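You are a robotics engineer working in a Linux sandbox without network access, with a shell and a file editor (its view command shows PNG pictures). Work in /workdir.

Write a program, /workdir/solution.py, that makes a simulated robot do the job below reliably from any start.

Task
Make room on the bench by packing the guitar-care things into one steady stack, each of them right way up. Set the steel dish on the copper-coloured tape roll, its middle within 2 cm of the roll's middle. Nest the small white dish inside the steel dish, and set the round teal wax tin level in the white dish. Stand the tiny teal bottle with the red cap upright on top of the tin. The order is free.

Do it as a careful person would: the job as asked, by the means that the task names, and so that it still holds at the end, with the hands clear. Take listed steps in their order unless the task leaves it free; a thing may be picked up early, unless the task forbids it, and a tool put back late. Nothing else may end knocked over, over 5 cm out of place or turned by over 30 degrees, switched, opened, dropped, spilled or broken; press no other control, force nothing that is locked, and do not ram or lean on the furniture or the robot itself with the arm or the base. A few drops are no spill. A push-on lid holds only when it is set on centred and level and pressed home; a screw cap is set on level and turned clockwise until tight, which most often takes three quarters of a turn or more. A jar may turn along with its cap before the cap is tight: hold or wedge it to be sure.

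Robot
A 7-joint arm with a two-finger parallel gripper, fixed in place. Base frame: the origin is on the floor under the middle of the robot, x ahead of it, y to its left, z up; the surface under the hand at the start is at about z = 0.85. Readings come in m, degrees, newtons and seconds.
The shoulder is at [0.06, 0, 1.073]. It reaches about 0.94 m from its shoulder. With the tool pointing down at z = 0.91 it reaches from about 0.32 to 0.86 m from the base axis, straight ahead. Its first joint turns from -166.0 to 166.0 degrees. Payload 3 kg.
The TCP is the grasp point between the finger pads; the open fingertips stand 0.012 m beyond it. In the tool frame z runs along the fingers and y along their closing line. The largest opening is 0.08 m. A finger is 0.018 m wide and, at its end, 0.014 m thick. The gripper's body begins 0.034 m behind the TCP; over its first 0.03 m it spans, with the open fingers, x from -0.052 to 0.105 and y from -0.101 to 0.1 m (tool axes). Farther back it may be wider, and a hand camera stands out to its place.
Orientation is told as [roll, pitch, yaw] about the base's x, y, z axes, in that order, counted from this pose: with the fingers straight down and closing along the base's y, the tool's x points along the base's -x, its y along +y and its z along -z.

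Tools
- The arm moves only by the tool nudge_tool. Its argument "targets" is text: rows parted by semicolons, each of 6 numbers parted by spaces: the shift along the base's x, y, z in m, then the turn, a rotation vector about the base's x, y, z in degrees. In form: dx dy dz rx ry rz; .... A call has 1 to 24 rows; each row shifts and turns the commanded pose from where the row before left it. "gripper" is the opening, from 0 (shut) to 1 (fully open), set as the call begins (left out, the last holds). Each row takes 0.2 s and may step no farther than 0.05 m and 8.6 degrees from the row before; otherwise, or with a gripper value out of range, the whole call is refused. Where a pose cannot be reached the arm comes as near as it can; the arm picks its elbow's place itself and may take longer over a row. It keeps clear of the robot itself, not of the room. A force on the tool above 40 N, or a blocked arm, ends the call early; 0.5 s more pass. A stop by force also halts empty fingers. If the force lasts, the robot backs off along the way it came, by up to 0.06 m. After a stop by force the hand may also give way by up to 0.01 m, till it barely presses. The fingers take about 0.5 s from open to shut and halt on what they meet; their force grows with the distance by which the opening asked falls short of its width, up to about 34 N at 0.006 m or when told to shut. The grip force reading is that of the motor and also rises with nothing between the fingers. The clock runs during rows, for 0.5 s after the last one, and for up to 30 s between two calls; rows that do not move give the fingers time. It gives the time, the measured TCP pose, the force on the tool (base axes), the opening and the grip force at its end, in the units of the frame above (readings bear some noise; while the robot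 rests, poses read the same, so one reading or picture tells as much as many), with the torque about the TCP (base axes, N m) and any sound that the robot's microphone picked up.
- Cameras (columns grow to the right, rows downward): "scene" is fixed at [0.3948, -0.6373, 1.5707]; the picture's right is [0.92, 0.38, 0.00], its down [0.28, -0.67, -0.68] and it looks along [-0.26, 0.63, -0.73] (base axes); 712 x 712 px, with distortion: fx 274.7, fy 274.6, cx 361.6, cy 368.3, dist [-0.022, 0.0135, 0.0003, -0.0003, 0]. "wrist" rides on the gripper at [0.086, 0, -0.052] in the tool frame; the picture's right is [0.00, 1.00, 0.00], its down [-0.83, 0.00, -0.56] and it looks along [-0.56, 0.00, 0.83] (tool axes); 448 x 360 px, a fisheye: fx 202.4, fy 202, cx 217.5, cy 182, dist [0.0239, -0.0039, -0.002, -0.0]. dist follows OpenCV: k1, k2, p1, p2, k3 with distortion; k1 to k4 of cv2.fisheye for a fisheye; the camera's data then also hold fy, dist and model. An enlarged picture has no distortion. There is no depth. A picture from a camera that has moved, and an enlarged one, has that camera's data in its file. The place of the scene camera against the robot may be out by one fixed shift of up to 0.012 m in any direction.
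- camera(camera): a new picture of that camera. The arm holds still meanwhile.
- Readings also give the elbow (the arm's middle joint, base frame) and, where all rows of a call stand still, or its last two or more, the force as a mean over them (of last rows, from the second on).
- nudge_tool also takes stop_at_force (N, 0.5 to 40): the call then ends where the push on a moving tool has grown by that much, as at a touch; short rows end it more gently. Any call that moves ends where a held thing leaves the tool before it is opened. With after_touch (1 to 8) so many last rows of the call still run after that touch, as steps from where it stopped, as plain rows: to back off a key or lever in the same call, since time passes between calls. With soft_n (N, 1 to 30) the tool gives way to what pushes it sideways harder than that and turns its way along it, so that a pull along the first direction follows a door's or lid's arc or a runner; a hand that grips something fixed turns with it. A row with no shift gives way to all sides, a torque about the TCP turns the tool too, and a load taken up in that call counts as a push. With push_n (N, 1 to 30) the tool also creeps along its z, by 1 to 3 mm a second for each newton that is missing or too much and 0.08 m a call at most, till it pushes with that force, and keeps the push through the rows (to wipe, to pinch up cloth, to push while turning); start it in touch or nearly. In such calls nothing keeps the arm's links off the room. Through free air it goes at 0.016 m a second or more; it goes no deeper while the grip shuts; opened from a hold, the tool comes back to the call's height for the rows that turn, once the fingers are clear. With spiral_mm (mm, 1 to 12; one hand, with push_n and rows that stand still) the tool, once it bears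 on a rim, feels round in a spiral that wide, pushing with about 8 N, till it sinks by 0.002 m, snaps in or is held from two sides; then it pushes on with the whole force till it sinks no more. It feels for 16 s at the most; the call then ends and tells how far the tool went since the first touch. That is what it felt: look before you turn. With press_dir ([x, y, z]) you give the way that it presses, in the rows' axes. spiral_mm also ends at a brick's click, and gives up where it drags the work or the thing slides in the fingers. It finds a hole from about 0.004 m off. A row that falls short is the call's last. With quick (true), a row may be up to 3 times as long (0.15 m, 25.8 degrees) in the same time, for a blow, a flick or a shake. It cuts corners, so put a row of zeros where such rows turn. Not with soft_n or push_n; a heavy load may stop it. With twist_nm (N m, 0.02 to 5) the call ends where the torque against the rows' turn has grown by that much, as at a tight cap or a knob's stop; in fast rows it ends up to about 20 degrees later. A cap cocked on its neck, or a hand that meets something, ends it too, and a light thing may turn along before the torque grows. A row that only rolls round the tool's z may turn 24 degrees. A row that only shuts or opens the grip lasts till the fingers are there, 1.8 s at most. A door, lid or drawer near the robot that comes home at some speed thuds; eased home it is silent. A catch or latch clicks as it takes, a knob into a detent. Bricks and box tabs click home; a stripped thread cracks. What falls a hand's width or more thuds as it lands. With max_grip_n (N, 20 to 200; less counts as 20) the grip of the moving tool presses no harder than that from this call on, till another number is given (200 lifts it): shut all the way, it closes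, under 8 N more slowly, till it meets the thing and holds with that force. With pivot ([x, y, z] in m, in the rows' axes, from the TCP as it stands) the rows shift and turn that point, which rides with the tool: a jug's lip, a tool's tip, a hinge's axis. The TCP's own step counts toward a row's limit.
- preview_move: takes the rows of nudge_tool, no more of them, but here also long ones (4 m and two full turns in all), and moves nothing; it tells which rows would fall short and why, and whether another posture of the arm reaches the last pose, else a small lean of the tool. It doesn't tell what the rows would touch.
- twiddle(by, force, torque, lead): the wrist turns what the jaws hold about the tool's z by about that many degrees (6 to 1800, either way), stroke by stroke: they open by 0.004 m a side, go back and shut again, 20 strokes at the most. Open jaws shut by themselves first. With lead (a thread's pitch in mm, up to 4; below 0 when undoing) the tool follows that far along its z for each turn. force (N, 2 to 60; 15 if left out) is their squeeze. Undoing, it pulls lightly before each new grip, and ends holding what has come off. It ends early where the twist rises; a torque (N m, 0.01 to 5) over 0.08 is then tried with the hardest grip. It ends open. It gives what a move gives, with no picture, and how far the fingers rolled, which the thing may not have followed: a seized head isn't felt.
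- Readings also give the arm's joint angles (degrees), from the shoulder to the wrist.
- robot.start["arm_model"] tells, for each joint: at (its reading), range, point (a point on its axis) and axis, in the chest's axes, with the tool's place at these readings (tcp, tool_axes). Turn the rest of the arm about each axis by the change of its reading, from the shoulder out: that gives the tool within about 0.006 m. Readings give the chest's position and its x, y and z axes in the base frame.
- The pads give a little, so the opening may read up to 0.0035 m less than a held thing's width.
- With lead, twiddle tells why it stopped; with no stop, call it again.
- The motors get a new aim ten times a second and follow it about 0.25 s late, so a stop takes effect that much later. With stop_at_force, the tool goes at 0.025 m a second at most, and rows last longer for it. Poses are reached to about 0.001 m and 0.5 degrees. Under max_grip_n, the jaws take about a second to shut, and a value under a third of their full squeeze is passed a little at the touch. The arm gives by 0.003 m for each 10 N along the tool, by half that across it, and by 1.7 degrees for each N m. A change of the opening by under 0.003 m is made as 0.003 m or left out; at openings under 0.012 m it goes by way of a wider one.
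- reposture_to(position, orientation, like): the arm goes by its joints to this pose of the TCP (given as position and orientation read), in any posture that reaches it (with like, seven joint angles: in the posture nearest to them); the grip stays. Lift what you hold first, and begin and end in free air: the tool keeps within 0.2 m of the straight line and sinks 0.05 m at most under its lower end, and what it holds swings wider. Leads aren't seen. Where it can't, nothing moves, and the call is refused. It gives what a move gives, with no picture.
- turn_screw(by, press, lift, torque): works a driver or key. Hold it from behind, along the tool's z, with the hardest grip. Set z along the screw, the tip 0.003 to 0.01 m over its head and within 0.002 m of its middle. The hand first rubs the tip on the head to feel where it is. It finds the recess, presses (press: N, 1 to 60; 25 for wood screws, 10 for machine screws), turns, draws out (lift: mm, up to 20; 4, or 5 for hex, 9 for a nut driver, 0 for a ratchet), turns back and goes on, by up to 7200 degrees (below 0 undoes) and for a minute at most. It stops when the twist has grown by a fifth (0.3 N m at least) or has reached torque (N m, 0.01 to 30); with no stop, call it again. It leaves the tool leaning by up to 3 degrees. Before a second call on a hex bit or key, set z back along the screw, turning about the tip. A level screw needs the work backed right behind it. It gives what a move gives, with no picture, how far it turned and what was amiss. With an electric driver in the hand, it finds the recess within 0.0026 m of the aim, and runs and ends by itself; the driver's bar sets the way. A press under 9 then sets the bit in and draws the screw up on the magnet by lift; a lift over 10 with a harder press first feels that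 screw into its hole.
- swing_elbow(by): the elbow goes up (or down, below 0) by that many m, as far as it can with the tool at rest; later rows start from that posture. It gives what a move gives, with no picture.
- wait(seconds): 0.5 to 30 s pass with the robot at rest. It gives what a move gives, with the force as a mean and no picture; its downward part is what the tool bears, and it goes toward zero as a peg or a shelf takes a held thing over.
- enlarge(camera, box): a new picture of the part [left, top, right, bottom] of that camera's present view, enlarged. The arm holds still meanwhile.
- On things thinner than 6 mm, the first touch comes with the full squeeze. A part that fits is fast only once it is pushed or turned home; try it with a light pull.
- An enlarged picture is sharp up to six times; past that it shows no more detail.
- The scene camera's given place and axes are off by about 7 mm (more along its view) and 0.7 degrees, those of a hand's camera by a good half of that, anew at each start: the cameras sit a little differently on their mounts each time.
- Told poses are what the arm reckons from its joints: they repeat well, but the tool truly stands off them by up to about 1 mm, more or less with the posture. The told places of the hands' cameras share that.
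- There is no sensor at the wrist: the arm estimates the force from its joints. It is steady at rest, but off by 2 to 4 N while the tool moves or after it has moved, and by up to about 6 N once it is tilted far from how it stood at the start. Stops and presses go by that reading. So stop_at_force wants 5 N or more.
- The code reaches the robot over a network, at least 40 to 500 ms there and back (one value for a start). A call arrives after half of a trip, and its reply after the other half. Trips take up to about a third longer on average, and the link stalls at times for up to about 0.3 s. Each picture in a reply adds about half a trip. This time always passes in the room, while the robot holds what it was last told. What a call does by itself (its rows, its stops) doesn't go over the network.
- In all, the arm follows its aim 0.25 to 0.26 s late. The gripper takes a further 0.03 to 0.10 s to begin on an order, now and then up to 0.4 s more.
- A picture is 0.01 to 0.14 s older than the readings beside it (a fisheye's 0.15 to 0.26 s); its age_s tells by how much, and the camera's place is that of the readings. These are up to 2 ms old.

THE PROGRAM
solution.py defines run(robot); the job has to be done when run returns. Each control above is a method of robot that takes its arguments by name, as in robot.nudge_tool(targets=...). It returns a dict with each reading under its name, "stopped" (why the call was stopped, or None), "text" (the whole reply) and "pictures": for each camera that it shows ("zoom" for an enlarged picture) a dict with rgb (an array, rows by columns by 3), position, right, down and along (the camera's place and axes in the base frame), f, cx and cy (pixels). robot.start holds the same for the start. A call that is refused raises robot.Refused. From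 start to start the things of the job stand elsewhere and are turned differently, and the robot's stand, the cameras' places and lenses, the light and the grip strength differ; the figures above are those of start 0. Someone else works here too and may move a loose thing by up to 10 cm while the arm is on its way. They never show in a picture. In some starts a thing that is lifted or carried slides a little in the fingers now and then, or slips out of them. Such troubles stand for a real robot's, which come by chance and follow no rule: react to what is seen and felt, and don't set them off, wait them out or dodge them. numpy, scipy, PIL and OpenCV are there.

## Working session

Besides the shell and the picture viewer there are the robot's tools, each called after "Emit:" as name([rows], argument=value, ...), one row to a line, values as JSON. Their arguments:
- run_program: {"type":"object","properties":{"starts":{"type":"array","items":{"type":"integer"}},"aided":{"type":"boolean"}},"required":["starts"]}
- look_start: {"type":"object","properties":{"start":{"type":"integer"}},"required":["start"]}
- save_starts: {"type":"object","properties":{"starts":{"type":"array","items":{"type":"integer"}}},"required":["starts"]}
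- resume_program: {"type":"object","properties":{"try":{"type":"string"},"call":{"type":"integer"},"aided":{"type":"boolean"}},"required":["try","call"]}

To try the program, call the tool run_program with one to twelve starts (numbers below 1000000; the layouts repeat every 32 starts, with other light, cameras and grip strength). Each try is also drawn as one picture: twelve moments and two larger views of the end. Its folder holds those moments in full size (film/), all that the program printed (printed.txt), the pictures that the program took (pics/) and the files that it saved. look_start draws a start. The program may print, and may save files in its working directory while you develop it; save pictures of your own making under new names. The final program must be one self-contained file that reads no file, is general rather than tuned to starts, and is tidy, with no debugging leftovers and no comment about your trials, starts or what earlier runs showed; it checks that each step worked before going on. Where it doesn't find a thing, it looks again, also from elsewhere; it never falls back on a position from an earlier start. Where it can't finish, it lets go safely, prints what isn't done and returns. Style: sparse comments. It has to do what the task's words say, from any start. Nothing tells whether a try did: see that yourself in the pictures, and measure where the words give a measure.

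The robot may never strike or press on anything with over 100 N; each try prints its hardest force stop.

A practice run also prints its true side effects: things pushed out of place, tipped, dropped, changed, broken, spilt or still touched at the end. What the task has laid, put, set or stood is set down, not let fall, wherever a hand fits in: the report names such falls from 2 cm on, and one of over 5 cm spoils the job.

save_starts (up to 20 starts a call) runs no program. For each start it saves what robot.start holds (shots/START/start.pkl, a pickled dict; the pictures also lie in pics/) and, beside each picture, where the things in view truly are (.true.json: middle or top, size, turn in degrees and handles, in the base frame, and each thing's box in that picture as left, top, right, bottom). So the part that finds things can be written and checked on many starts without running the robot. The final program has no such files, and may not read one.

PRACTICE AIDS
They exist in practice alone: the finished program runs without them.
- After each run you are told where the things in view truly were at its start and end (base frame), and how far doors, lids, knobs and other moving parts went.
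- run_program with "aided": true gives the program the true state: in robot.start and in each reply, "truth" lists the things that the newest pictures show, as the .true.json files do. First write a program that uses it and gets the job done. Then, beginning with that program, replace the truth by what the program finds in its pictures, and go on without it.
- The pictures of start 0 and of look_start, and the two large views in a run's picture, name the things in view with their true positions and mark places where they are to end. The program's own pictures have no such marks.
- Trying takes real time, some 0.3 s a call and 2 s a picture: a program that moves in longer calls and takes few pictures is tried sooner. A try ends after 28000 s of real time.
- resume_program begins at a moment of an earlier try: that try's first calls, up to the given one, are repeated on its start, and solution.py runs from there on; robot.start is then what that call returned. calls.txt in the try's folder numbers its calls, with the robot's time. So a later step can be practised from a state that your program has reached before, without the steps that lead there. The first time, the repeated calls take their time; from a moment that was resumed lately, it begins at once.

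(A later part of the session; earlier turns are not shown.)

Emit:
run_program(starts=[1,9,10,15,29,31], aided=true)

```text
start 1: the program ran to its end; ended at 245 s after 138 calls; force stops 0; side effects: none; picture: runs/011_start1/film.png
truly, at the start (base frame, m): steel parts dish middle [0.383, -0.105, 0.865], turned -176.0 degrees; roll of copper tape middle [0.415, -0.445, 0.862], turned -179.0 degrees; small oil dish middle [0.52, 0.032, 0.864], turned -62.0 degrees; wax tin middle [0.543, -0.152, 0.865], turned -79.0 degrees; small oil bottle middle [0.819, 0.142, 0.878], turned -90.0 degrees; stained rag middle [0.678, 0.196, 0.88], its own corners [[0.661, 0.287, 0.854], [0.627, 0.116, 0.855], [0.7, 0.107, 0.857], [0.728, 0.256, 0.853]], 71% lying open
truly, at the end (base frame, m): steel parts dish middle [0.414, -0.446, 0.88], turned 161.0 degrees; small oil dish middle [0.413, -0.444, 0.893], turned -102.0 degrees; wax tin middle [0.413, -0.444, 0.9], turned -82.0 degrees; small oil bottle middle [0.414, -0.444, 0.938], turned 60.0 degrees; white plug adapter middle [0.45, -0.55, 0.875], turned -90.0 degrees; cross screwdriver middle [0.587, -0.625, 0.865], turned -88.0 degrees; low e string end middle [0.689, -0.376, 0.905]; neck plate middle [0.665, -0.63, 0.854], turned -78.0 degrees; electric guitar middle [0.752, -0.01, 0.885], turned -90.0 degrees; black bench mat middle [0.813, -0.478, 0.851], turned -90.0 degrees; grey foam block middle [0.814, -0.552, 0.869]; bar of polishing compound middle [0.77, -0.655, 0.863], turned -15.0 degrees; loaded pickguard middle [0.835, -0.327, 1.034], turned -84.0 degrees
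truly, parts that move: low e tuning key turns from 0 (shut) to 360 (open) degrees: 0 at the start, 0 to 0 on the way, 0 at the end; fan rotor turns from 0 (shut) to 360 (open) degrees: -0 at the start, -0 to -0 on the way, -0 at the end; fan head turns from -20 (shut) to 20 (open) degrees: 0 at the start, 0 to 0 on the way, 0 at the end; rotary tool switch slides from 0 (shut) to 8 (open) mm: 0 at the start, 0 to 0 on the way, 0 at the end; a string tuning key turns from 0 (shut) to 360 (open) degrees: 0 at the start, 0 to 0 on the way, 0 at the end; d string tuning key turns from 0 (shut) to 360 (open) degrees: 0 at the start, 0 to 0 on the way, 0 at the end
F [0.8, -0.6, -0.4] q [5.0, 42.0, 8.0, 83.0, -14.0, 43.0, -155.0]   
  #124 219.7 {'stop_at_force': 12} [0.8134, 0.1425, 0.9221] [0.2, 14.0, 174.5] op 0.0236 F [0.2, -0.5, -0.4] q [5.0, 42.0, 8.0, 83.0, -14.0, 43.0, -155.0]   
  #125 221.4 {'stop_at_force': 7} [0.8183, 0.1425, 0.9038] [-0.3, 14.2, 174.4] op 0.0236 F [-0.2, -0.2, -0.8] q [5.0, 44.0, 8.0, 82.0, -14.0, 41.0, -155.0]   
  #126 222.8 {'gripper': 0.0} [0.8183, 0.1425, 0.9039] [-0.3, 14.2, 174.4] op 0.0136 F [-0.1, 0.2, -0.8] q [5.0, 44.0, 8.0, 82.0, -14.0, 41.0, -155.0]   
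put
easiest     
  pose [0.4146, -0.4456, 0.9632] [16.0, -0.1, 14.4, 0.0]
  #127 225.4 {} [0.8177, 0.1419, 0.9831] [-0.3, 14.2, 174.4] op 0.0136 F [-0.2, -1.5, -0.9] q [4.0, 38.0, 10.0, 80.0, -13.0, 49.0, -156.0]   
  #128 228.6 {} [0.5587, 0.1616, 0.9833] [-0.2, 14.0, 174.4] op 0.0136 F [1.3, -0.8, -0.9] q [4.0, -2.0, 15.0, 139.0, -10.0, 30.0, -148.0]   
  #129 234.2 {} [0.4371, -0.3524, 0.9828] [-0.3, 14.6, -5.1] op 0.0136 F [-0.9, -1.7, -1.4] q [-32.0, 7.0, -8.0, 122.0, -8.0, 64.0, -31.0]   
  #130 235.9 {} [0.4145, -0.445, 0.9833] [-0.1, 14.6, -35.1] op 0.0136 F [0.4, -0.6, -1.6] q [-37.0, 17.0, -14.0, 108.0, 0.0, 70.0, -16.0]   
    fit oil bottle pic 36 sup 0.84 foot [0.4139, -0.445, 0.9342] tilt 0.5 d [0.3, -1.3, -0.9] ERR [1.0, -0.2, 0.2] 0
    fit wax tin pic 36 sup 0.76 foot [0.4134, -0.4444, 0.8855] tilt 1.0 d [-0.5, -0.1, 0.5] ERR [0.5, -0.6, 0.5] 0
  #132 237.9 {} [0.4134, -0.4444, 0.9812] [0.0, 14.1, -35.6] op 0.0136 F [-0.5, -0.5, -2.1] q [-37.0, 17.0, -14.0, 108.0, 0.0, 69.0, -16.0]   
  #133 240.0 {'stop_at_force': 5} [0.4146, -0.4441, 0.964] [-0.5, 14.0, -35.7] op 0.0136 F [0.5, -1.1, -1.3] q [-37.0, 18.0, -14.0, 109.0, 0.0, 67.0, -16.0] stopped in row 6: the force on the tool changed by as much as was aske  
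    fit oil bottle pic 37 sup 0.83 foot [0.4143, -0.4447, 0.9148] tilt 0.3 d [0.0, -0.1, -0.1] ERR [0.3, -0.6, -0.2] 0
release
  #135 241.7 {'gripper': 0.375} [0.4145, -0.4441, 0.964] [-0.5, 14.0, -35.7] op 0.0296 F [0.3, -1.1, -1.8] q [-37.0, 18.0, -14.0, 109.0, 0.0, 67.0, -16.0]   
  #136 243.5 {} [0.4213, -0.4481, 0.9982] [-0.5, 14.0, -35.7] op 0.0296 F [0.2, -1.8, -3.1] q [-37.0, 17.0, -14.0, 106.0, 0.0, 71.0, -15.0]   
  #137 244.6 {} [0.4216, -0.4484, 1.0333] [-0.5, 14.0, -35.7] op 0.0296 F [0.9, 0.0, -2.1] q [-37.0, 15.0, -15.0, 103.0, -0.0, 76.0, -15.0]   
    fit oil bottle pic 38 sup 0.80 foot [0.4141, -0.4444, 0.9149] tilt 0.2 d [0.8, -0.1, -0.1] ERR [0.1, -0.4, -0.1] 0
The stack is complete.

start 9: the program ran to its end; ended at 570 s after 360 calls; force stops 0; side effects: none; picture: runs/011_start9/film.png
truly, at the start (base frame, m): steel parts dish middle [0.432, 0.386, 0.865], turned 103.0 degrees; roll of copper tape middle [0.712, 0.425, 0.862], turned -83.0 degrees; small oil dish middle [0.164, 0.357, 0.864], turned -60.0 degrees; wax tin middle [0.247, 0.334, 0.865], turned -177.0 degrees; small oil bottle middle [0.108, 0.819, 0.878], turned 0.0 degrees; stained rag middle [0.054, 0.678, 0.88], its own corners [[-0.038, 0.661, 0.854], [0.134, 0.627, 0.855], [0.143, 0.7, 0.857], [-0.006, 0.728, 0.853]], 71% lying open; yellow duster middle [-0.218, 0.442, 0.851], its own corners [[-0.355, 0.308, 0.851], [-0.095, 0.304, 0.851], [-0.088, 0.567, 0.851], [-0.348, 0.571, 0.851]], 100% lying open; low e tuning key middle [-0.112, 0.692, 0.884], turned to 0.0 degrees (shut 0.0, open 360.0); a string tuning key middle [-0.148, 0.696, 0.884], turned to 0.0 degrees (shut 0.0, open 360.0); neck rest middle [0.098, 0.75, 0.877], turned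 0.0 degrees; neck screw middle [0.107, 0.73, 0.858], turned 31.0 degrees; d string tuning key middle [-0.184, 0.699, 0.884], turned to 0.0 degrees (shut 0.0, open 360.0); truss rod wrench middle [0.206, 0.686, 0.858], turned 0.0 degrees
truly, at the end (base frame, m): steel parts dish middle [0.709, 0.429, 0.88], turned 98.0 degrees; roll of copper tape middle [0.712, 0.425, 0.862], turned -83.0 degrees; small oil dish middle [0.709, 0.428, 0.893], turned -151.0 degrees; wax tin middle [0.709, 0.428, 0.9], turned 148.0 degrees; small oil bottle middle [0.108, 0.819, 0.878], turned 0.0 degrees
truly, parts that move: low e tuning key turns from 0 (shut) to 360 (open) degrees: 0 at the start, 0 to 0 on the way, 0 at the end; a string tuning key turns from 0 (shut) to 360 (open) degrees: 0 at the start, 0 to 0 on the way, 0 at the end; d string tuning key turns from 0 (shut) to 360 (open) degrees: 0 at the start, 0 to 0 on the way, 0 at the end; felt polishing wheel turns from 0 (shut) to 360 (open) degrees: -0 at the start, -0 to -0 on the way, -0 at the end; fan rotor turns from 0 (shut) to 360 (open) degrees: -0 at the start, -0 to -0 on the way, -0 at the end; fan head turns from -20 (shut) to 20 (open) degrees: 0 at the start, 0 to 0 on the way, 0 at the end
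t 4.5 d [-11.5, -9.6, 7.3] ERR [-755.9, 393.4, -27.8] 1
  #334 527.0 {} [0.2319, 0.4705, 1.1499] [-0.1, -0.1, 70.0] op 0.0 F [0.5, -1.2, -1.5] q [41.0, -12.0, 27.0, 119.0, 6.0, 72.0, -5.0]   
  #335 528.0 {} [0.2298, 0.4696, 1.1499] [-0.1, -0.1, 70.1] op 0.0 F [0.6, -0.9, -1.3] q [41.0, -12.0, 27.0, 119.0, 6.0, 72.0, -5.0]   
look_near wax tin [0.748, 0.4, 0.85]
  #338 534.0 {} [0.4933, 0.2517, 1.1508] [0.3, 0.0, 29.9] op 0.0 F [-0.6, -1.5, -0.8] q [22.0, -11.0, 8.0, 119.0, 2.0, 72.0, -1.0]   
  #339 535.0 {} [0.492, 0.2513, 1.1497] [0.0, 0.3, 30.5] op 0.0 F [-0.1, 0.3, -1.1] q [22.0, -11.0, 8.0, 119.0, 2.0, 72.0, -2.0]   
    fit wax tin pic 136 sup 0.40 foot [0.7189, 0.4376, 0.8524] tilt 5.4 d [-3.1, -4.4, 2.4] ERR [11.3, 9.9, -32.7] 1
  #342 537.4 {} [0.5131, 0.211, 1.1493] [-0.1, -0.2, 24.8] op 0.0 F [-0.7, -1.1, -2.5] q [19.0, -11.0, 6.0, 119.0, 1.0, 71.0, -1.0]   
  #343 538.4 {} [0.5131, 0.2113, 1.1503] [-0.1, -0.2, 24.8] op 0.0 F [-1.9, -0.9, -2.2] q [19.0, -11.0, 6.0, 119.0, 1.0, 72.0, -1.0]   
  #346 544.3 {} [0.5135, -0.2112, 1.1506] [0.0, 0.0, -24.6] op 0.0 F [-2.3, -1.1, -0.7] q [-3.0, -12.0, -20.0, 119.0, -4.0, 72.0, 3.0]   
  #347 545.3 {} [0.5136, -0.211, 1.1496] [-0.1, 0.0, -25.1] op 0.0 F [-0.9, 0.3, -1.9] q [-3.0, -12.0, -20.0, 119.0, -4.0, 72.0, 4.0]   
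look_near wax tin [0.042, 0.81, 0.85]
  #350 553.6 {} [0.0482, 0.5002, 1.15] [0.0, 0.0, 91.2] op 0.0 F [0.0, 0.6, 0.3] q [49.0, -14.0, 38.0, 119.0, 9.0, 72.0, -7.0]   
  #351 554.6 {} [0.0485, 0.5, 1.1499] [0.1, -0.1, 91.1] op 0.0 F [-0.1, 0.5, 0.2] q [49.0, -14.0, 38.0, 119.0, 9.0, 72.0, -7.0]   
    fit wax tin pic 142 sup 0.37 foot [-0.051, 0.8303, 0.8501] tilt 3.3 d [-15.0, 0.3, 0.1] ERR [-759.8, 403.1, -34.9] 1
  #354 561.3 {} [0.3044, -0.2549, 1.1492] [0.1, 0.0, -45.9] op 0.0 F [0.1, 0.9, 0.1] q [-17.0, -41.0, -23.0, 142.0, -15.0, 78.0, 14.0]   
  #355 563.3 {} [0.2309, -0.4709, 1.15] [0.2, 0.3, -70.0] op 0.0 F [-0.6, -0.2, -0.4] q [-23.0, -15.0, -43.0, 118.0, -10.0, 73.0, 8.0]   
  #356 564.3 {} [0.2315, -0.4697, 1.1495] [-0.2, -0.1, -70.0] op 0.0 F [-1.9, 0.6, -2.0] q [-23.0, -15.0, -42.0, 119.0, -11.0, 72.0, 9.0]   
Setback: the wax tin is nowhere to be seen
recover
  #359 568.9 {} [0.2316, -0.4694, 1.1797] [-0.2, -0.1, -70.0] op 0.0 F [-2.7, -1.3, -1.6] q [-23.0, -16.0, -42.0, 115.0, -11.0, 77.0, 9.0]   
  #360 569.9 {} [0.2316, -0.4694, 1.1795] [-0.2, -0.1, -70.0] op 0.0 F [-2.8, -1.4, -1.6] q [-23.0, -16.0, -42.0, 115.0, -11.0, 77.0, 9.0]   
Not stacked: wax tin, oil bottle.

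start 10: the program ran to its end; ended at 723 s after 439 calls; force stops 0; side effects: oil dropper tipped; picture: runs/011_start10/film.png
truly, at the start (base frame, m): steel parts dish middle [0.42, 0.023, 0.865], turned -33.0 degrees; roll of copper tape middle [0.542, -0.072, 0.862], turned 100.0 degrees; small oil dish middle [0.376, 0.27, 0.864], turned 142.0 degrees; wax tin middle [0.328, 0.165, 0.865], turned -6.0 degrees; small oil bottle middle [0.479, 0.609, 0.878], turned -45.0 degrees; stained rag middle [0.34, 0.547, 0.88], its own corners [[0.264, 0.6, 0.854], [0.361, 0.455, 0.855], [0.419, 0.5, 0.857], [0.334, 0.625, 0.853]], 71% lying open; neck rest middle [0.423, 0.567, 0.877], turned -45.0 degrees; low e tuning key middle [0.233, 0.675, 0.884], turned to 0.0 degrees (shut 0.0, open 360.0); fan rotor middle [0.387, 0.763, 0.985], turned to -0.0 degrees (shut 0.0, open 360.0); fan head middle [0.387, 0.764, 0.985], turned to 0.0 degrees (shut -20.0, open 20.0); a string tuning key middle [0.21, 0.703, 0.884], turned to 0.0 degrees (shut 0.0, open 360.0); truss rod wrench middle [0.454, 0.446, 0.858], turned -45.0 degrees; black bench mat middle [0.388, 0.648, 0.851], turned -45.0 degrees; felt polishing wheel middle [0.482, 0.532, 0.867], turned to -0.0 degrees (shut 0.0, open 360.0); d string tuning key middle [0.188, 0.731, 0.884], turned to 0.0 degrees (shut 0.0, open 360.0); rotary tool switch middle [0.531, 0.621, 0.903], slid to 0.0 (shut 0.0, open 0.008)
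truly, at the end (base frame, m): steel parts dish middle [0.542, -0.072, 0.88], turned -42.0 degrees; roll of copper tape middle [0.542, -0.072, 0.862], turned 100.0 degrees; small oil dish middle [0.543, -0.072, 0.893], turned 103.0 degrees; wax tin middle [0.543, -0.072, 0.9], turned -86.0 degrees; small oil bottle middle [0.397, 0.277, 0.862], turned 178.0 degrees; yellow duster middle [-0.019, 0.573, 0.851], its own corners [[-0.21, 0.575, 0.851], [-0.029, 0.388, 0.851], [0.162, 0.569, 0.851], [-0.019, 0.755, 0.851]], 100% lying open; low e tuning key middle [0.233, 0.675, 0.884], turned to 0.0 degrees (shut 0.0, open 360.0); a string tuning key middle [0.21, 0.703, 0.884], turned to 0.0 degrees (shut 0.0, open 360.0); d string tuning key middle [0.188, 0.731, 0.884], turned to 0.0 degrees (shut 0.0, open 360.0); stained rag middle [0.34, 0.547, 0.88], its own corners [[0.264, 0.6, 0.854], [0.361, 0.455, 0.855], [0.419, 0.5, 0.857], [0.334, 0.625, 0.853]], 71% lying open; guitar lead plug, guitar end middle [0.089, 0.789, 0.859], turned -45.0 degrees
truly, parts that move: low e tuning key turns from 0 (shut) to 360 (open) degrees: 0 at the start, 0 to 0 on the way, 0 at the end; fan rotor turns from 0 (shut) to 360 (open) degrees: -0 at the start, -0 to -0 on the way, -0 at the end; fan head turns from -20 (shut) to 20 (open) degrees: 0 at the start, 0 to 0 on the way, 0 at the end; a string tuning key turns from 0 (shut) to 360 (open) degrees: 0 at the start, 0 to 0 on the way, 0 at the end; felt polishing wheel turns from 0 (shut) to 360 (open) degrees: -0 at the start, -0 to -0 on the way, -0 at the end; d string tuning key turns from 0 (shut) to 360 (open) degrees: 0 at the start, 0 to 0 on the way, 0 at the end; rotary tool switch slides from 0 (shut) to 8 (open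) mm: 0 at the start, 0 to 0 on the way, 0 at the end; b string tuning key turns from 0 (shut) to 360 (open) degrees: -0 at the start, -0 to -0 on the way, -0 at the end
 -13.0, 47.0, -170.0]   
  #414 676.6 {} [0.3364, 0.232, 1.1702] [0.0, 29.7, -140.2] op 0.0 F [2.4, -0.4, 0.5] q [51.0, -56.0, -10.0, 159.0, -13.0, 47.0, -170.0]   
    fit oil bottle pic 171 sup 0.39 foot [0.3997, 0.2934, 0.8424] tilt 4.2 d [2.7, -0.1, -7.6] ERR [1.2, 15.6, 3.3] 90
  #417 680.5 {} [0.4956, 0.2031, 1.1695] [0.3, 29.9, -154.8] op 0.0 F [2.5, -1.3, 0.1] q [45.0, -31.0, -18.0, 143.0, -17.0, 37.0, -168.0]   
  #418 681.5 {} [0.4946, 0.2021, 1.1705] [0.0, 30.5, -154.9] op 0.0 F [3.0, -0.9, -0.4] q [44.0, -31.0, -18.0, 144.0, -17.0, 36.0, -168.0]   
look_near oil bottle [-0.013, 0.828, 0.85]
  #421 689.4 {} [0.0137, 0.5195, 1.1704] [-0.1, 29.7, -85.2] op 0.0 F [1.6, -0.7, 0.7] q [91.0, -22.0, 4.0, 137.0, 2.0, 35.0, -182.0]   
  #422 690.4 {} [0.0155, 0.5176, 1.17] [-0.2, 29.8, -85.2] op 0.0 F [0.5, 0.1, 0.9] q [91.0, -22.0, 4.0, 138.0, 3.0, 35.0, -182.0]   
    fit oil bottle pic 175 sup 0.38 foot [0.116, 0.8025, 0.8445] tilt 2.5 d [-3.5, -4.0, -5.5] ERR [-281.5, 524.7, 5.5] 90
  #425 697.7 {} [0.4947, -0.2032, 1.1702] [0.0, 30.4, 155.2] op 0.0 F [2.2, -0.5, 0.8] q [11.0, -35.0, -33.0, 143.0, -32.0, 40.0, -158.0]   
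  #426 698.7 {} [0.4948, -0.203, 1.1702] [-0.1, 30.0, 155.2] op 0.0 F [2.1, 0.0, 0.8] q [12.0, -35.0, -33.0, 142.0, -31.0, 41.0, -158.0]   
  #429 705.1 {} [0.2233, -0.4504, 1.1697] [0.1, 29.9, 109.9] op 0.0 F [2.1, 0.5, 1.1] q [-19.0, -42.0, -44.0, 141.0, -45.0, 48.0, -148.0]   
  #430 706.1 {} [0.2243, -0.4517, 1.1696] [0.2, 29.9, 110.0] op 0.0 F [1.6, 0.5, 1.5] q [-19.0, -42.0, -44.0, 141.0, -45.0, 48.0, -148.0]   
look_near oil bottle [0.036, 0.777, 0.85]
  #433 715.5 {} [0.1676, 0.3678, 1.1709] [-0.2, 30.0, -106.4] op 0.0 F [2.5, -2.5, -0.4] q [75.0, -50.0, -1.0, 157.0, -1.0, 43.0, -179.0]   
  #434 717.2 {} [0.0446, 0.5195, 1.1699] [0.0, 30.2, -88.4] op 0.0 F [1.9, -1.2, 1.3] q [88.0, -22.0, 4.0, 138.0, 3.0, 34.0, -182.0]   
  #435 718.2 {} [0.0446, 0.5195, 1.1698] [-0.1, 30.3, -88.4] op 0.0 F [2.1, -1.2, 1.2] q [88.0, -22.0, 4.0, 138.0, 3.0, 34.0, -182.0]   
    fit oil bottle pic 181 sup 0.37 foot [0.1658, 0.8418, 0.8416] tilt 5.5 d [5.8, -5.2, -8.4] ERR [-231.6, 567.0, 2.5] 90
Setback: the oil bottle is nowhere to be seen
recover
  #438 721.8 {} [0.0448, 0.5039, 1.1965] [-0.1, 30.3, -88.4] op 0.0 F [2.6, -0.4, -0.4] q [88.0, -26.0, 4.0, 137.0, 3.0, 38.0, -182.0]   
  #439 722.7 {} [0.0448, 0.504, 1.1963] [-0.1, 30.3, -88.4] op 0.0 F [2.5, -0.3, -0.4] q [88.0, -26.0, 4.0, 137.0, 3.0, 38.0, -182.0]   
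Not stacked: oil bottle.

start 15: the program ran to its end; ended at 474 s after 296 calls; force stops 0; side effects: oil dropper tipped; picture: runs/011_start15/film.png
truly, at the start (base frame, m): steel parts dish middle [0.27, 0.451, 0.865], turned -117.0 degrees; roll of copper tape middle [0.604, 0.421, 0.862], turned -138.0 degrees; small oil dish middle [0.006, 0.53, 0.864], turned 156.0 degrees; wax tin middle [0.07, 0.413, 0.865], turned -25.0 degrees; small oil bottle middle [0.058, 0.869, 0.878], turned 0.0 degrees; truss rod wrench middle [0.156, 0.736, 0.858], turned 0.0 degrees; grey ruled work mat middle [0.3, 0.785, 0.854], turned 0.0 degrees; electric guitar middle [0.209, 0.802, 0.885], turned 0.0 degrees; stained rag middle [0.004, 0.728, 0.88], its own corners [[-0.088, 0.711, 0.854], [0.084, 0.677, 0.855], [0.093, 0.75, 0.857], [-0.056, 0.778, 0.853]], 71% lying open
truly, at the end (base frame, m): steel parts dish middle [0.66, 0.434, 0.88], turned 14.0 degrees; roll of copper tape middle [0.656, 0.438, 0.862], turned -141.0 degrees; small oil dish middle [0.658, 0.435, 0.893], turned 67.0 degrees; wax tin middle [0.658, 0.435, 0.9], turned -59.0 degrees; small oil bottle middle [0.477, 0.473, 0.862], turned -73.0 degrees
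truly, parts that move: top drawer pedestal drawer slides from 0 (shut) to 455 (open) mm: 0 at the start, 0 to 0 on the way, 0 at the end; low e tuning key turns from 0 (shut) to 360 (open) degrees: 0 at the start, 0 to 0 on the way, 0 at the end; a string tuning key turns from 0 (shut) to 360 (open) degrees: 0 at the start, 0 to 0 on the way, 0 at the end; d string tuning key turns from 0 (shut) to 360 (open) degrees: 0 at the start, 0 to 0 on the way, 0 at the end; fan rotor turns from 0 (shut) to 360 (open) degrees: -0 at the start, -0 to -0 on the way, -0 at the end; fan head turns from -20 (shut) to 20 (open) degrees: 0 at the start, 0 to 0 on the way, 0 at the end; rotary tool switch slides from 0 (shut) to 8 (open) mm: 0 at the start, 0 to 0 on the way, 0 at the end
207, 1.1692] [-0.1, 29.9, -88.7] op 0.0 F [1.1, -2.6, -1.9] q [90.0, -22.0, 2.0, 138.0, 1.0, 34.0, -181.0]   
  #271 429.2 {} [0.2252, 0.4506, 1.1704] [0.4, 30.1, -109.4] op 0.0 F [-1.3, -0.1, -0.3] q [76.0, -30.0, -6.0, 144.0, -5.0, 36.0, -177.0]   
  #272 430.2 {} [0.2236, 0.4517, 1.1704] [-0.1, 29.9, -110.2] op 0.0 F [-0.1, -1.6, 0.5] q [76.0, -30.0, -6.0, 144.0, -5.0, 36.0, -176.0]   
look_near oil bottle [0.444, 0.473, 0.85]
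  #275 436.2 {} [0.3685, 0.3797, 1.1699] [0.3, 29.8, -129.2] op 0.0 F [-1.0, -1.6, 0.4] q [64.0, -28.0, -12.0, 142.0, -11.0, 36.0, -172.0]   
  #276 437.2 {} [0.3687, 0.3795, 1.1699] [-0.1, 30.2, -129.4] op 0.0 F [-1.3, -1.4, -0.7] q [64.0, -28.0, -12.0, 142.0, -10.0, 36.0, -172.0]   
    fit oil bottle pic 88 sup 0.40 foot [0.4604, 0.4681, 0.8637] tilt 9.4 d [4.9, 2.1, 13.7] ERR [-19.4, -7.4, 24.4] 90
  #279 441.5 {} [0.4958, 0.2028, 1.1694] [0.1, 29.9, -154.6] op 0.0 F [0.2, -1.5, 1.9] q [45.0, -31.0, -19.0, 143.0, -17.0, 37.0, -168.0]   
  #280 442.5 {} [0.4945, 0.2037, 1.1702] [-0.4, 30.0, -155.3] op 0.0 F [-1.0, -1.5, 2.5] q [45.0, -31.0, -19.0, 143.0, -17.0, 37.0, -168.0]   
  #283 449.4 {} [0.4959, -0.204, 1.1705] [0.1, 30.1, 155.3] op 0.0 F [0.9, -1.3, 3.1] q [11.0, -35.0, -33.0, 142.0, -31.0, 41.0, -158.0]   
  #284 450.4 {} [0.4948, -0.2029, 1.1695] [0.2, 30.1, 154.8] op 0.0 F [0.5, -0.4, 1.4] q [11.0, -35.0, -33.0, 142.0, -32.0, 41.0, -157.0]   
look_near oil bottle [0.468, 0.405, 0.85]
  #287 457.9 {} [0.3822, 0.3214, 1.1698] [-0.2, 29.9, -135.3] op 0.0 F [0.5, -1.6, 0.3] q [58.0, -35.0, -13.0, 147.0, -13.0, 38.0, -171.0]   
  #288 458.9 {} [0.3842, 0.3202, 1.1699] [-0.2, 29.9, -135.4] op 0.0 F [-0.5, -1.4, -0.6] q [58.0, -35.0, -13.0, 147.0, -13.0, 38.0, -171.0]   
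    fit oil bottle pic 94 sup 0.41 foot [0.4663, 0.4707, 0.8373] tilt 10.9 d [7.8, 7.7, -12.7] ERR [-14.0, -5.2, -2.1] 90
  #291 466.1 {} [0.2229, -0.451, 1.1701] [0.0, 30.1, 110.3] op 0.0 F [0.5, 0.0, 2.8] q [-14.0, -45.0, -47.0, 140.0, -50.0, 50.0, -146.0]   
  #292 467.1 {} [0.2249, -0.4515, 1.1699] [0.1, 30.2, 109.8] op 0.0 F [1.5, -1.3, 0.9] q [-14.0, -45.0, -47.0, 140.0, -50.0, 50.0, -145.0]   
Setback: the oil bottle is nowhere to be seen
recover
  #295 472.5 {} [0.2193, -0.4368, 1.1956] [0.1, 30.2, 109.8] op 0.0 F [1.7, -2.3, 1.4] q [-16.0, -48.0, -43.0, 140.0, -48.0, 55.0, -146.0]   
  #296 473.6 {} [0.2193, -0.4369, 1.1955] [0.1, 30.2, 109.8] op 0.0 F [1.6, -2.3, 1.3] q [-16.0, -48.0, -43.0, 140.0, -48.0, 55.0, -146.0]   
Not stacked: oil bottle.

start 29: the program ran to its end; ended at 212 s after 119 calls; force stops 0; side effects: none; picture: runs/011_start29/film.png
truly, at the start (base frame, m): steel parts dish middle [0.394, -0.174, 0.865], turned -112.0 degrees; roll of copper tape middle [0.275, -0.368, 0.862], turned -166.0 degrees; small oil dish middle [0.318, 0.168, 0.864], turned -8.0 degrees; wax tin middle [0.407, 0.181, 0.865], turned 102.0 degrees; small oil bottle middle [0.719, 0.142, 0.878], turned -90.0 degrees
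truly, at the end (base frame, m): steel parts dish middle [0.274, -0.369, 0.88], turned 167.0 degrees; roll of copper tape middle [0.275, -0.368, 0.862], turned -166.0 degrees; small oil dish middle [0.272, -0.373, 0.893], turned -96.0 degrees; wax tin middle [0.272, -0.372, 0.9], turned 65.0 degrees; small oil bottle middle [0.272, -0.373, 0.938], turned 50.0 degrees; white plug adapter middle [0.35, -0.55, 0.875], turned -90.0 degrees; cross screwdriver middle [0.487, -0.625, 0.865], turned -88.0 degrees; neck plate middle [0.565, -0.63, 0.854], turned -78.0 degrees; electric guitar middle [0.652, -0.009, 0.885], turned -90.0 degrees
truly, parts that move: bass knob turns from 0 (shut) to 300 (open) degrees: 0 at the start, 0 to 0 on the way, 0 at the end; low e tuning key turns from 0 (shut) to 360 (open) degrees: 0 at the start, 0 to 0 on the way, 0 at the end; a string tuning key turns from 0 (shut) to 360 (open) degrees: 0 at the start, 0 to 0 on the way, 0 at the end; d string tuning key turns from 0 (shut) to 360 (open) degrees: 0 at the start, 0 to 0 on the way, 0 at the end; high e tuning key turns from 0 (shut) to 360 (open) degrees: -0 at the start, -0 to -0 on the way, -0 at the end; rotary tool switch slides from 0 (shut) to 8 (open) mm: 0 at the start, 0 to 0 on the way, 0 at the end; fan rotor turns from 0 (shut) to 360 (open) degrees: -0 at the start, -0 to -0 on the way, -0 at the end; fan head turns from -20 (shut) to 20 (open) degrees: 0 at the start, 0 to 0 on the way, 0 at the end
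orce': 7} [0.7181, 0.1434, 0.904] [-0.1, 14.0, 176.2] op 0.0238 F [-0.4, 0.4, 0.1] q [13.0, 28.0, -1.0, 110.0, -7.0, 29.0, -158.0]   
  #105 186.8 {'gripper': 0.0} [0.718, 0.1435, 0.9042] [0.4, 14.2, 176.3] op 0.0139 F [-0.3, 0.9, -0.4] q [14.0, 28.0, -1.0, 110.0, -8.0, 29.0, -157.0]   
put
easiest     
  pose [0.2746, -0.3746, 0.9632] [16.5, 0.6, 14.4, 0.0]
  #106 189.5 {} [0.7185, 0.1432, 0.9825] [0.4, 14.2, 176.3] op 0.0139 F [1.0, 0.8, -0.1] q [13.0, 21.0, 0.0, 108.0, -7.0, 38.0, -158.0]   
  #107 192.7 {} [0.4598, 0.1676, 0.9825] [0.5, 14.1, 176.4] op 0.0139 F [2.2, 0.3, -0.3] q [19.0, -17.0, 5.0, 155.0, -11.0, 30.0, -143.0]   
  #108 198.2 {} [0.3138, -0.2587, 0.9827] [0.3, 14.3, 0.3] op 0.0139 F [1.1, 0.3, 0.7] q [-41.0, -19.0, -0.0, 151.0, -11.0, 59.0, -35.0]   
  #109 200.6 {} [0.2742, -0.3743, 0.9827] [0.3, 14.0, -43.9] op 0.0139 F [1.9, 1.4, -0.2] q [-51.0, -6.0, -8.0, 137.0, -5.0, 62.0, -12.0]   
    fit oil bottle pic 32 sup 0.82 foot [0.2734, -0.3741, 0.934] tilt 0.9 d [0.3, -0.9, -0.4] ERR [0.7, 0.2, 0.0] 1
    fit wax tin pic 32 sup 0.82 foot [0.273, -0.3727, 0.8853] tilt 2.6 d [-0.5, 0.4, 0.3] ERR [1.3, -0.1, 0.3] 3
  #111 202.4 {} [0.274, -0.3731, 0.9812] [1.0, 14.2, -43.1] op 0.0139 F [1.7, 0.8, -0.2] q [-51.0, -6.0, -8.0, 137.0, -4.0, 63.0, -13.0]   
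  #112 203.5 {} [0.2725, -0.3735, 0.98] [1.5, 13.9, -43.5] op 0.0139 F [1.9, 0.4, -0.5] q [-51.0, -6.0, -8.0, 137.0, -4.0, 62.0, -14.0]   
  #113 204.7 {} [0.2738, -0.3733, 0.9815] [1.5, 13.9, -43.5] op 0.0139 F [2.4, 0.7, -0.8] q [-51.0, -6.0, -8.0, 137.0, -4.0, 62.0, -13.0]   
  #114 206.7 {'stop_at_force': 5} [0.2732, -0.374, 0.9636] [1.0, 13.8, -43.7] op 0.0139 F [0.9, -1.0, 0.1] q [-51.0, -4.0, -9.0, 138.0, -4.0, 60.0, -13.0] stopped in row 7: the force on the tool changed by as much as was aske  
    fit oil bottle pic 33 sup 0.85 foot [0.2726, -0.3736, 0.915] tilt 0.2 d [-0.3, -0.1, 0.1] ERR [0.6, 0.5, 0.0] 0
release
  #116 208.5 {'gripper': 0.375} [0.2732, -0.374, 0.9637] [1.0, 13.8, -43.7] op 0.0299 F [0.8, -0.8, 0.2] q [-51.0, -4.0, -9.0, 138.0, -4.0, 60.0, -13.0]   
  #117 210.3 {} [0.2792, -0.38, 0.9982] [1.0, 13.8, -43.7] op 0.0299 F [-0.2, 0.6, -1.5] q [-50.0, -6.0, -9.0, 134.0, -4.0, 65.0, -13.0]   
  #118 211.4 {} [0.2791, -0.3803, 1.0331] [1.0, 13.8, -43.7] op 0.0299 F [1.7, 0.2, 0.8] q [-50.0, -8.0, -9.0, 132.0, -4.0, 70.0, -13.0]   
    fit oil bottle pic 34 sup 0.83 foot [0.2728, -0.3734, 0.915] tilt 1.5 d [-0.2, -0.7, -0.0] ERR [1.0, 0.1, -0.0] 2
The stack is complete.

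start 31: the program ran to its end; ended at 465 s after 289 calls; force stops 0; side effects: oil dropper tipped; picture: runs/011_start31/film.png
truly, at the start (base frame, m): steel parts dish middle [0.335, 0.276, 0.865], turned -63.0 degrees; roll of copper tape middle [0.479, 0.088, 0.862], turned -70.0 degrees; small oil dish middle [0.28, 0.412, 0.864], turned 161.0 degrees; wax tin middle [0.051, 0.513, 0.865], turned -8.0 degrees; small oil bottle middle [0.443, 0.715, 0.878], turned -45.0 degrees; white plug adapter middle [0.672, -0.035, 0.875], turned -45.0 degrees; electric guitar middle [0.503, 0.56, 0.885], turned -45.0 degrees; loaded pickguard middle [0.787, 0.395, 1.034], turned -39.0 degrees
truly, at the end (base frame, m): steel parts dish middle [0.489, 0.156, 0.88], turned -100.0 degrees; roll of copper tape middle [0.494, 0.152, 0.862], turned -70.0 degrees; small oil dish middle [0.489, 0.154, 0.893], turned 142.0 degrees; wax tin middle [0.489, 0.154, 0.9], turned -65.0 degrees; small oil bottle middle [0.434, 0.295, 0.862], turned 131.0 degrees; electric guitar middle [0.503, 0.56, 0.885], turned -45.0 degrees; b string end middle [0.732, 0.256, 0.907]; pickup selector lever middle [0.759, 0.458, 0.988], turned to 0.0 degrees (shut -30.0, open 30.0); loaded pickguard middle [0.787, 0.395, 1.034], turned -39.0 degrees; grey ruled work mat middle [0.555, 0.484, 0.854], turned -45.0 degrees; bass knob middle [0.734, 0.484, 0.929], turned to 0.0 degrees (shut 0.0, open 300.0); truss rod wrench middle [0.419, 0.552, 0.858], turned -45.0 degrees; earth lead middle [0.769, 0.411, 0.916]; signal lead middle [0.767, 0.424, 0.904]; shim packet middle [0.573, 0.551, 0.858], turned -25.0 degrees
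truly, parts that move: low e tuning key turns from 0 (shut) to 360 (open) degrees: 0 at the start, 0 to 0 on the way, 0 at the end; a string tuning key turns from 0 (shut) to 360 (open) degrees: 0 at the start, 0 to 0 on the way, 0 at the end; d string tuning key turns from 0 (shut) to 360 (open) degrees: 0 at the start, 0 to 0 on the way, 0 at the end; high e tuning key turns from 0 (shut) to 360 (open) degrees: -0 at the start, -0 to -0 on the way, -0 at the end; b string tuning key turns from 0 (shut) to 360 (open) degrees: -0 at the start, -0 to -0 on the way, -0 at the end; felt polishing wheel turns from 0 (shut) to 360 (open) degrees: -0 at the start, -0 to -0 on the way, -0 at the end; rotary tool switch slides from 0 (shut) to 8 (open) mm: 0 at the start, 0 to 0 on the way, 0 at the end; fan rotor turns from 0 (shut) to 360 (open) degrees: -0 at the start, -0 to -0 on the way, -0 at the end
3 {} [0.4952, 0.2033, 1.1697] [-0.2, 29.8, -154.9] op 0.0 F [0.8, 0.0, -0.8] q [-87.0, 56.0, 127.0, 139.0, -61.0, 61.0, -139.0]   
  #267 421.3 {} [0.4951, 0.2033, 1.1697] [0.3, 30.2, -155.1] op 0.0 F [0.8, -0.5, -1.2] q [-87.0, 55.0, 127.0, 139.0, -61.0, 61.0, -138.0]   
  #270 428.1 {} [0.4947, -0.2033, 1.1703] [-0.1, 29.6, 155.1] op 0.0 F [0.3, 1.2, 1.7] q [-126.0, 69.0, 125.0, 137.0, -71.0, 74.0, -134.0]   
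  #271 429.1 {} [0.4949, -0.2023, 1.1702] [-0.2, 30.1, 155.0] op 0.0 F [-0.2, 1.0, 1.7] q [-126.0, 69.0, 125.0, 138.0, -72.0, 74.0, -133.0]   
  #274 436.0 {} [0.2239, -0.4513, 1.1695] [0.3, 30.2, 110.1] op 0.0 F [-0.1, 1.2, 1.6] q [-163.0, 80.0, 126.0, 137.0, -80.0, 86.0, -130.0]   
  #275 437.0 {} [0.2244, -0.4514, 1.1704] [0.1, 29.8, 109.9] op 0.0 F [-0.4, 1.0, 1.4] q [-163.0, 80.0, 126.0, 137.0, -79.0, 86.0, -130.0]   
Setback: the oil bottle is nowhere to be seen
recover
  #278 442.5 {} [0.2194, -0.4374, 1.1963] [0.0, 29.8, 109.9] op 0.0 F [0.4, 1.3, 0.8] q [-162.0, 81.0, 130.0, 136.0, -77.0, 90.0, -131.0]   
  #279 443.5 {} [0.2194, -0.4374, 1.1963] [0.0, 29.8, 109.9] op 0.0 F [0.4, 1.3, 0.8] q [-162.0, 81.0, 130.0, 136.0, -77.0, 90.0, -131.0]   
step
pick oil bottle
find oil bottle
look_near oil bottle [0.443, 0.715, 0.857]
  #280 449.7 {} [0.3146, 0.4199, 1.1711] [-0.2, 30.2, -121.2] op 0.0 F [-2.0, -0.7, -1.2] q [-72.0, 39.0, 136.0, 140.0, -42.0, 45.0, -151.0]   
  #281 450.6 {} [0.3057, 0.4573, 1.1704] [-0.2, 30.2, -118.4] op 0.0 F [-0.2, 1.3, -0.7] q [-65.0, 33.0, 133.0, 135.0, -40.0, 43.0, -152.0]   
  #282 452.5 {} [0.3051, 0.4593, 1.1698] [0.2, 30.1, -117.8] op 0.0 F [-0.5, -0.4, -1.0] q [-65.0, 33.0, 132.0, 135.0, -40.0, 43.0, -152.0]   
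look_near oil bottle [0.791, 0.519, 0.85]
  #284 458.6 {} [0.484, 0.3004, 1.1696] [-0.3, 29.9, -144.8] op 0.0 F [-0.5, 0.7, -0.9] q [-85.0, 38.0, 128.0, 134.0, -46.0, 46.0, -148.0]   
  #285 459.6 {} [0.4842, 0.3018, 1.1705] [0.2, 30.2, -144.6] op 0.0 F [-0.3, 0.3, -1.2] q [-85.0, 37.0, 128.0, 134.0, -46.0, 46.0, -148.0]   
    fit oil bottle pic 95 sup 0.55 foot [0.8125, 0.4788, 0.851] tilt 5.3 d [-9.0, -15.7, 1.0] ERR [378.4, 181.6, 11.9] 90
choose_grasp  
Setback: the bottle is out of reach
recover
  #288 463.5 {} [0.4715, 0.2928, 1.1964] [0.2, 30.2, -144.6] op 0.0 F [0.3, 1.2, 0.1] q [-86.0, 41.0, 132.0, 134.0, -46.0, 51.0, -148.0]   
  #289 464.5 {} [0.4715, 0.2929, 1.1963] [0.2, 30.2, -144.6] op 0.0 F [0.2, 1.2, 0.1] q [-86.0, 41.0, 132.0, 134.0, -46.0, 51.0, -148.0]   
Not stacked: oil bottle.
```

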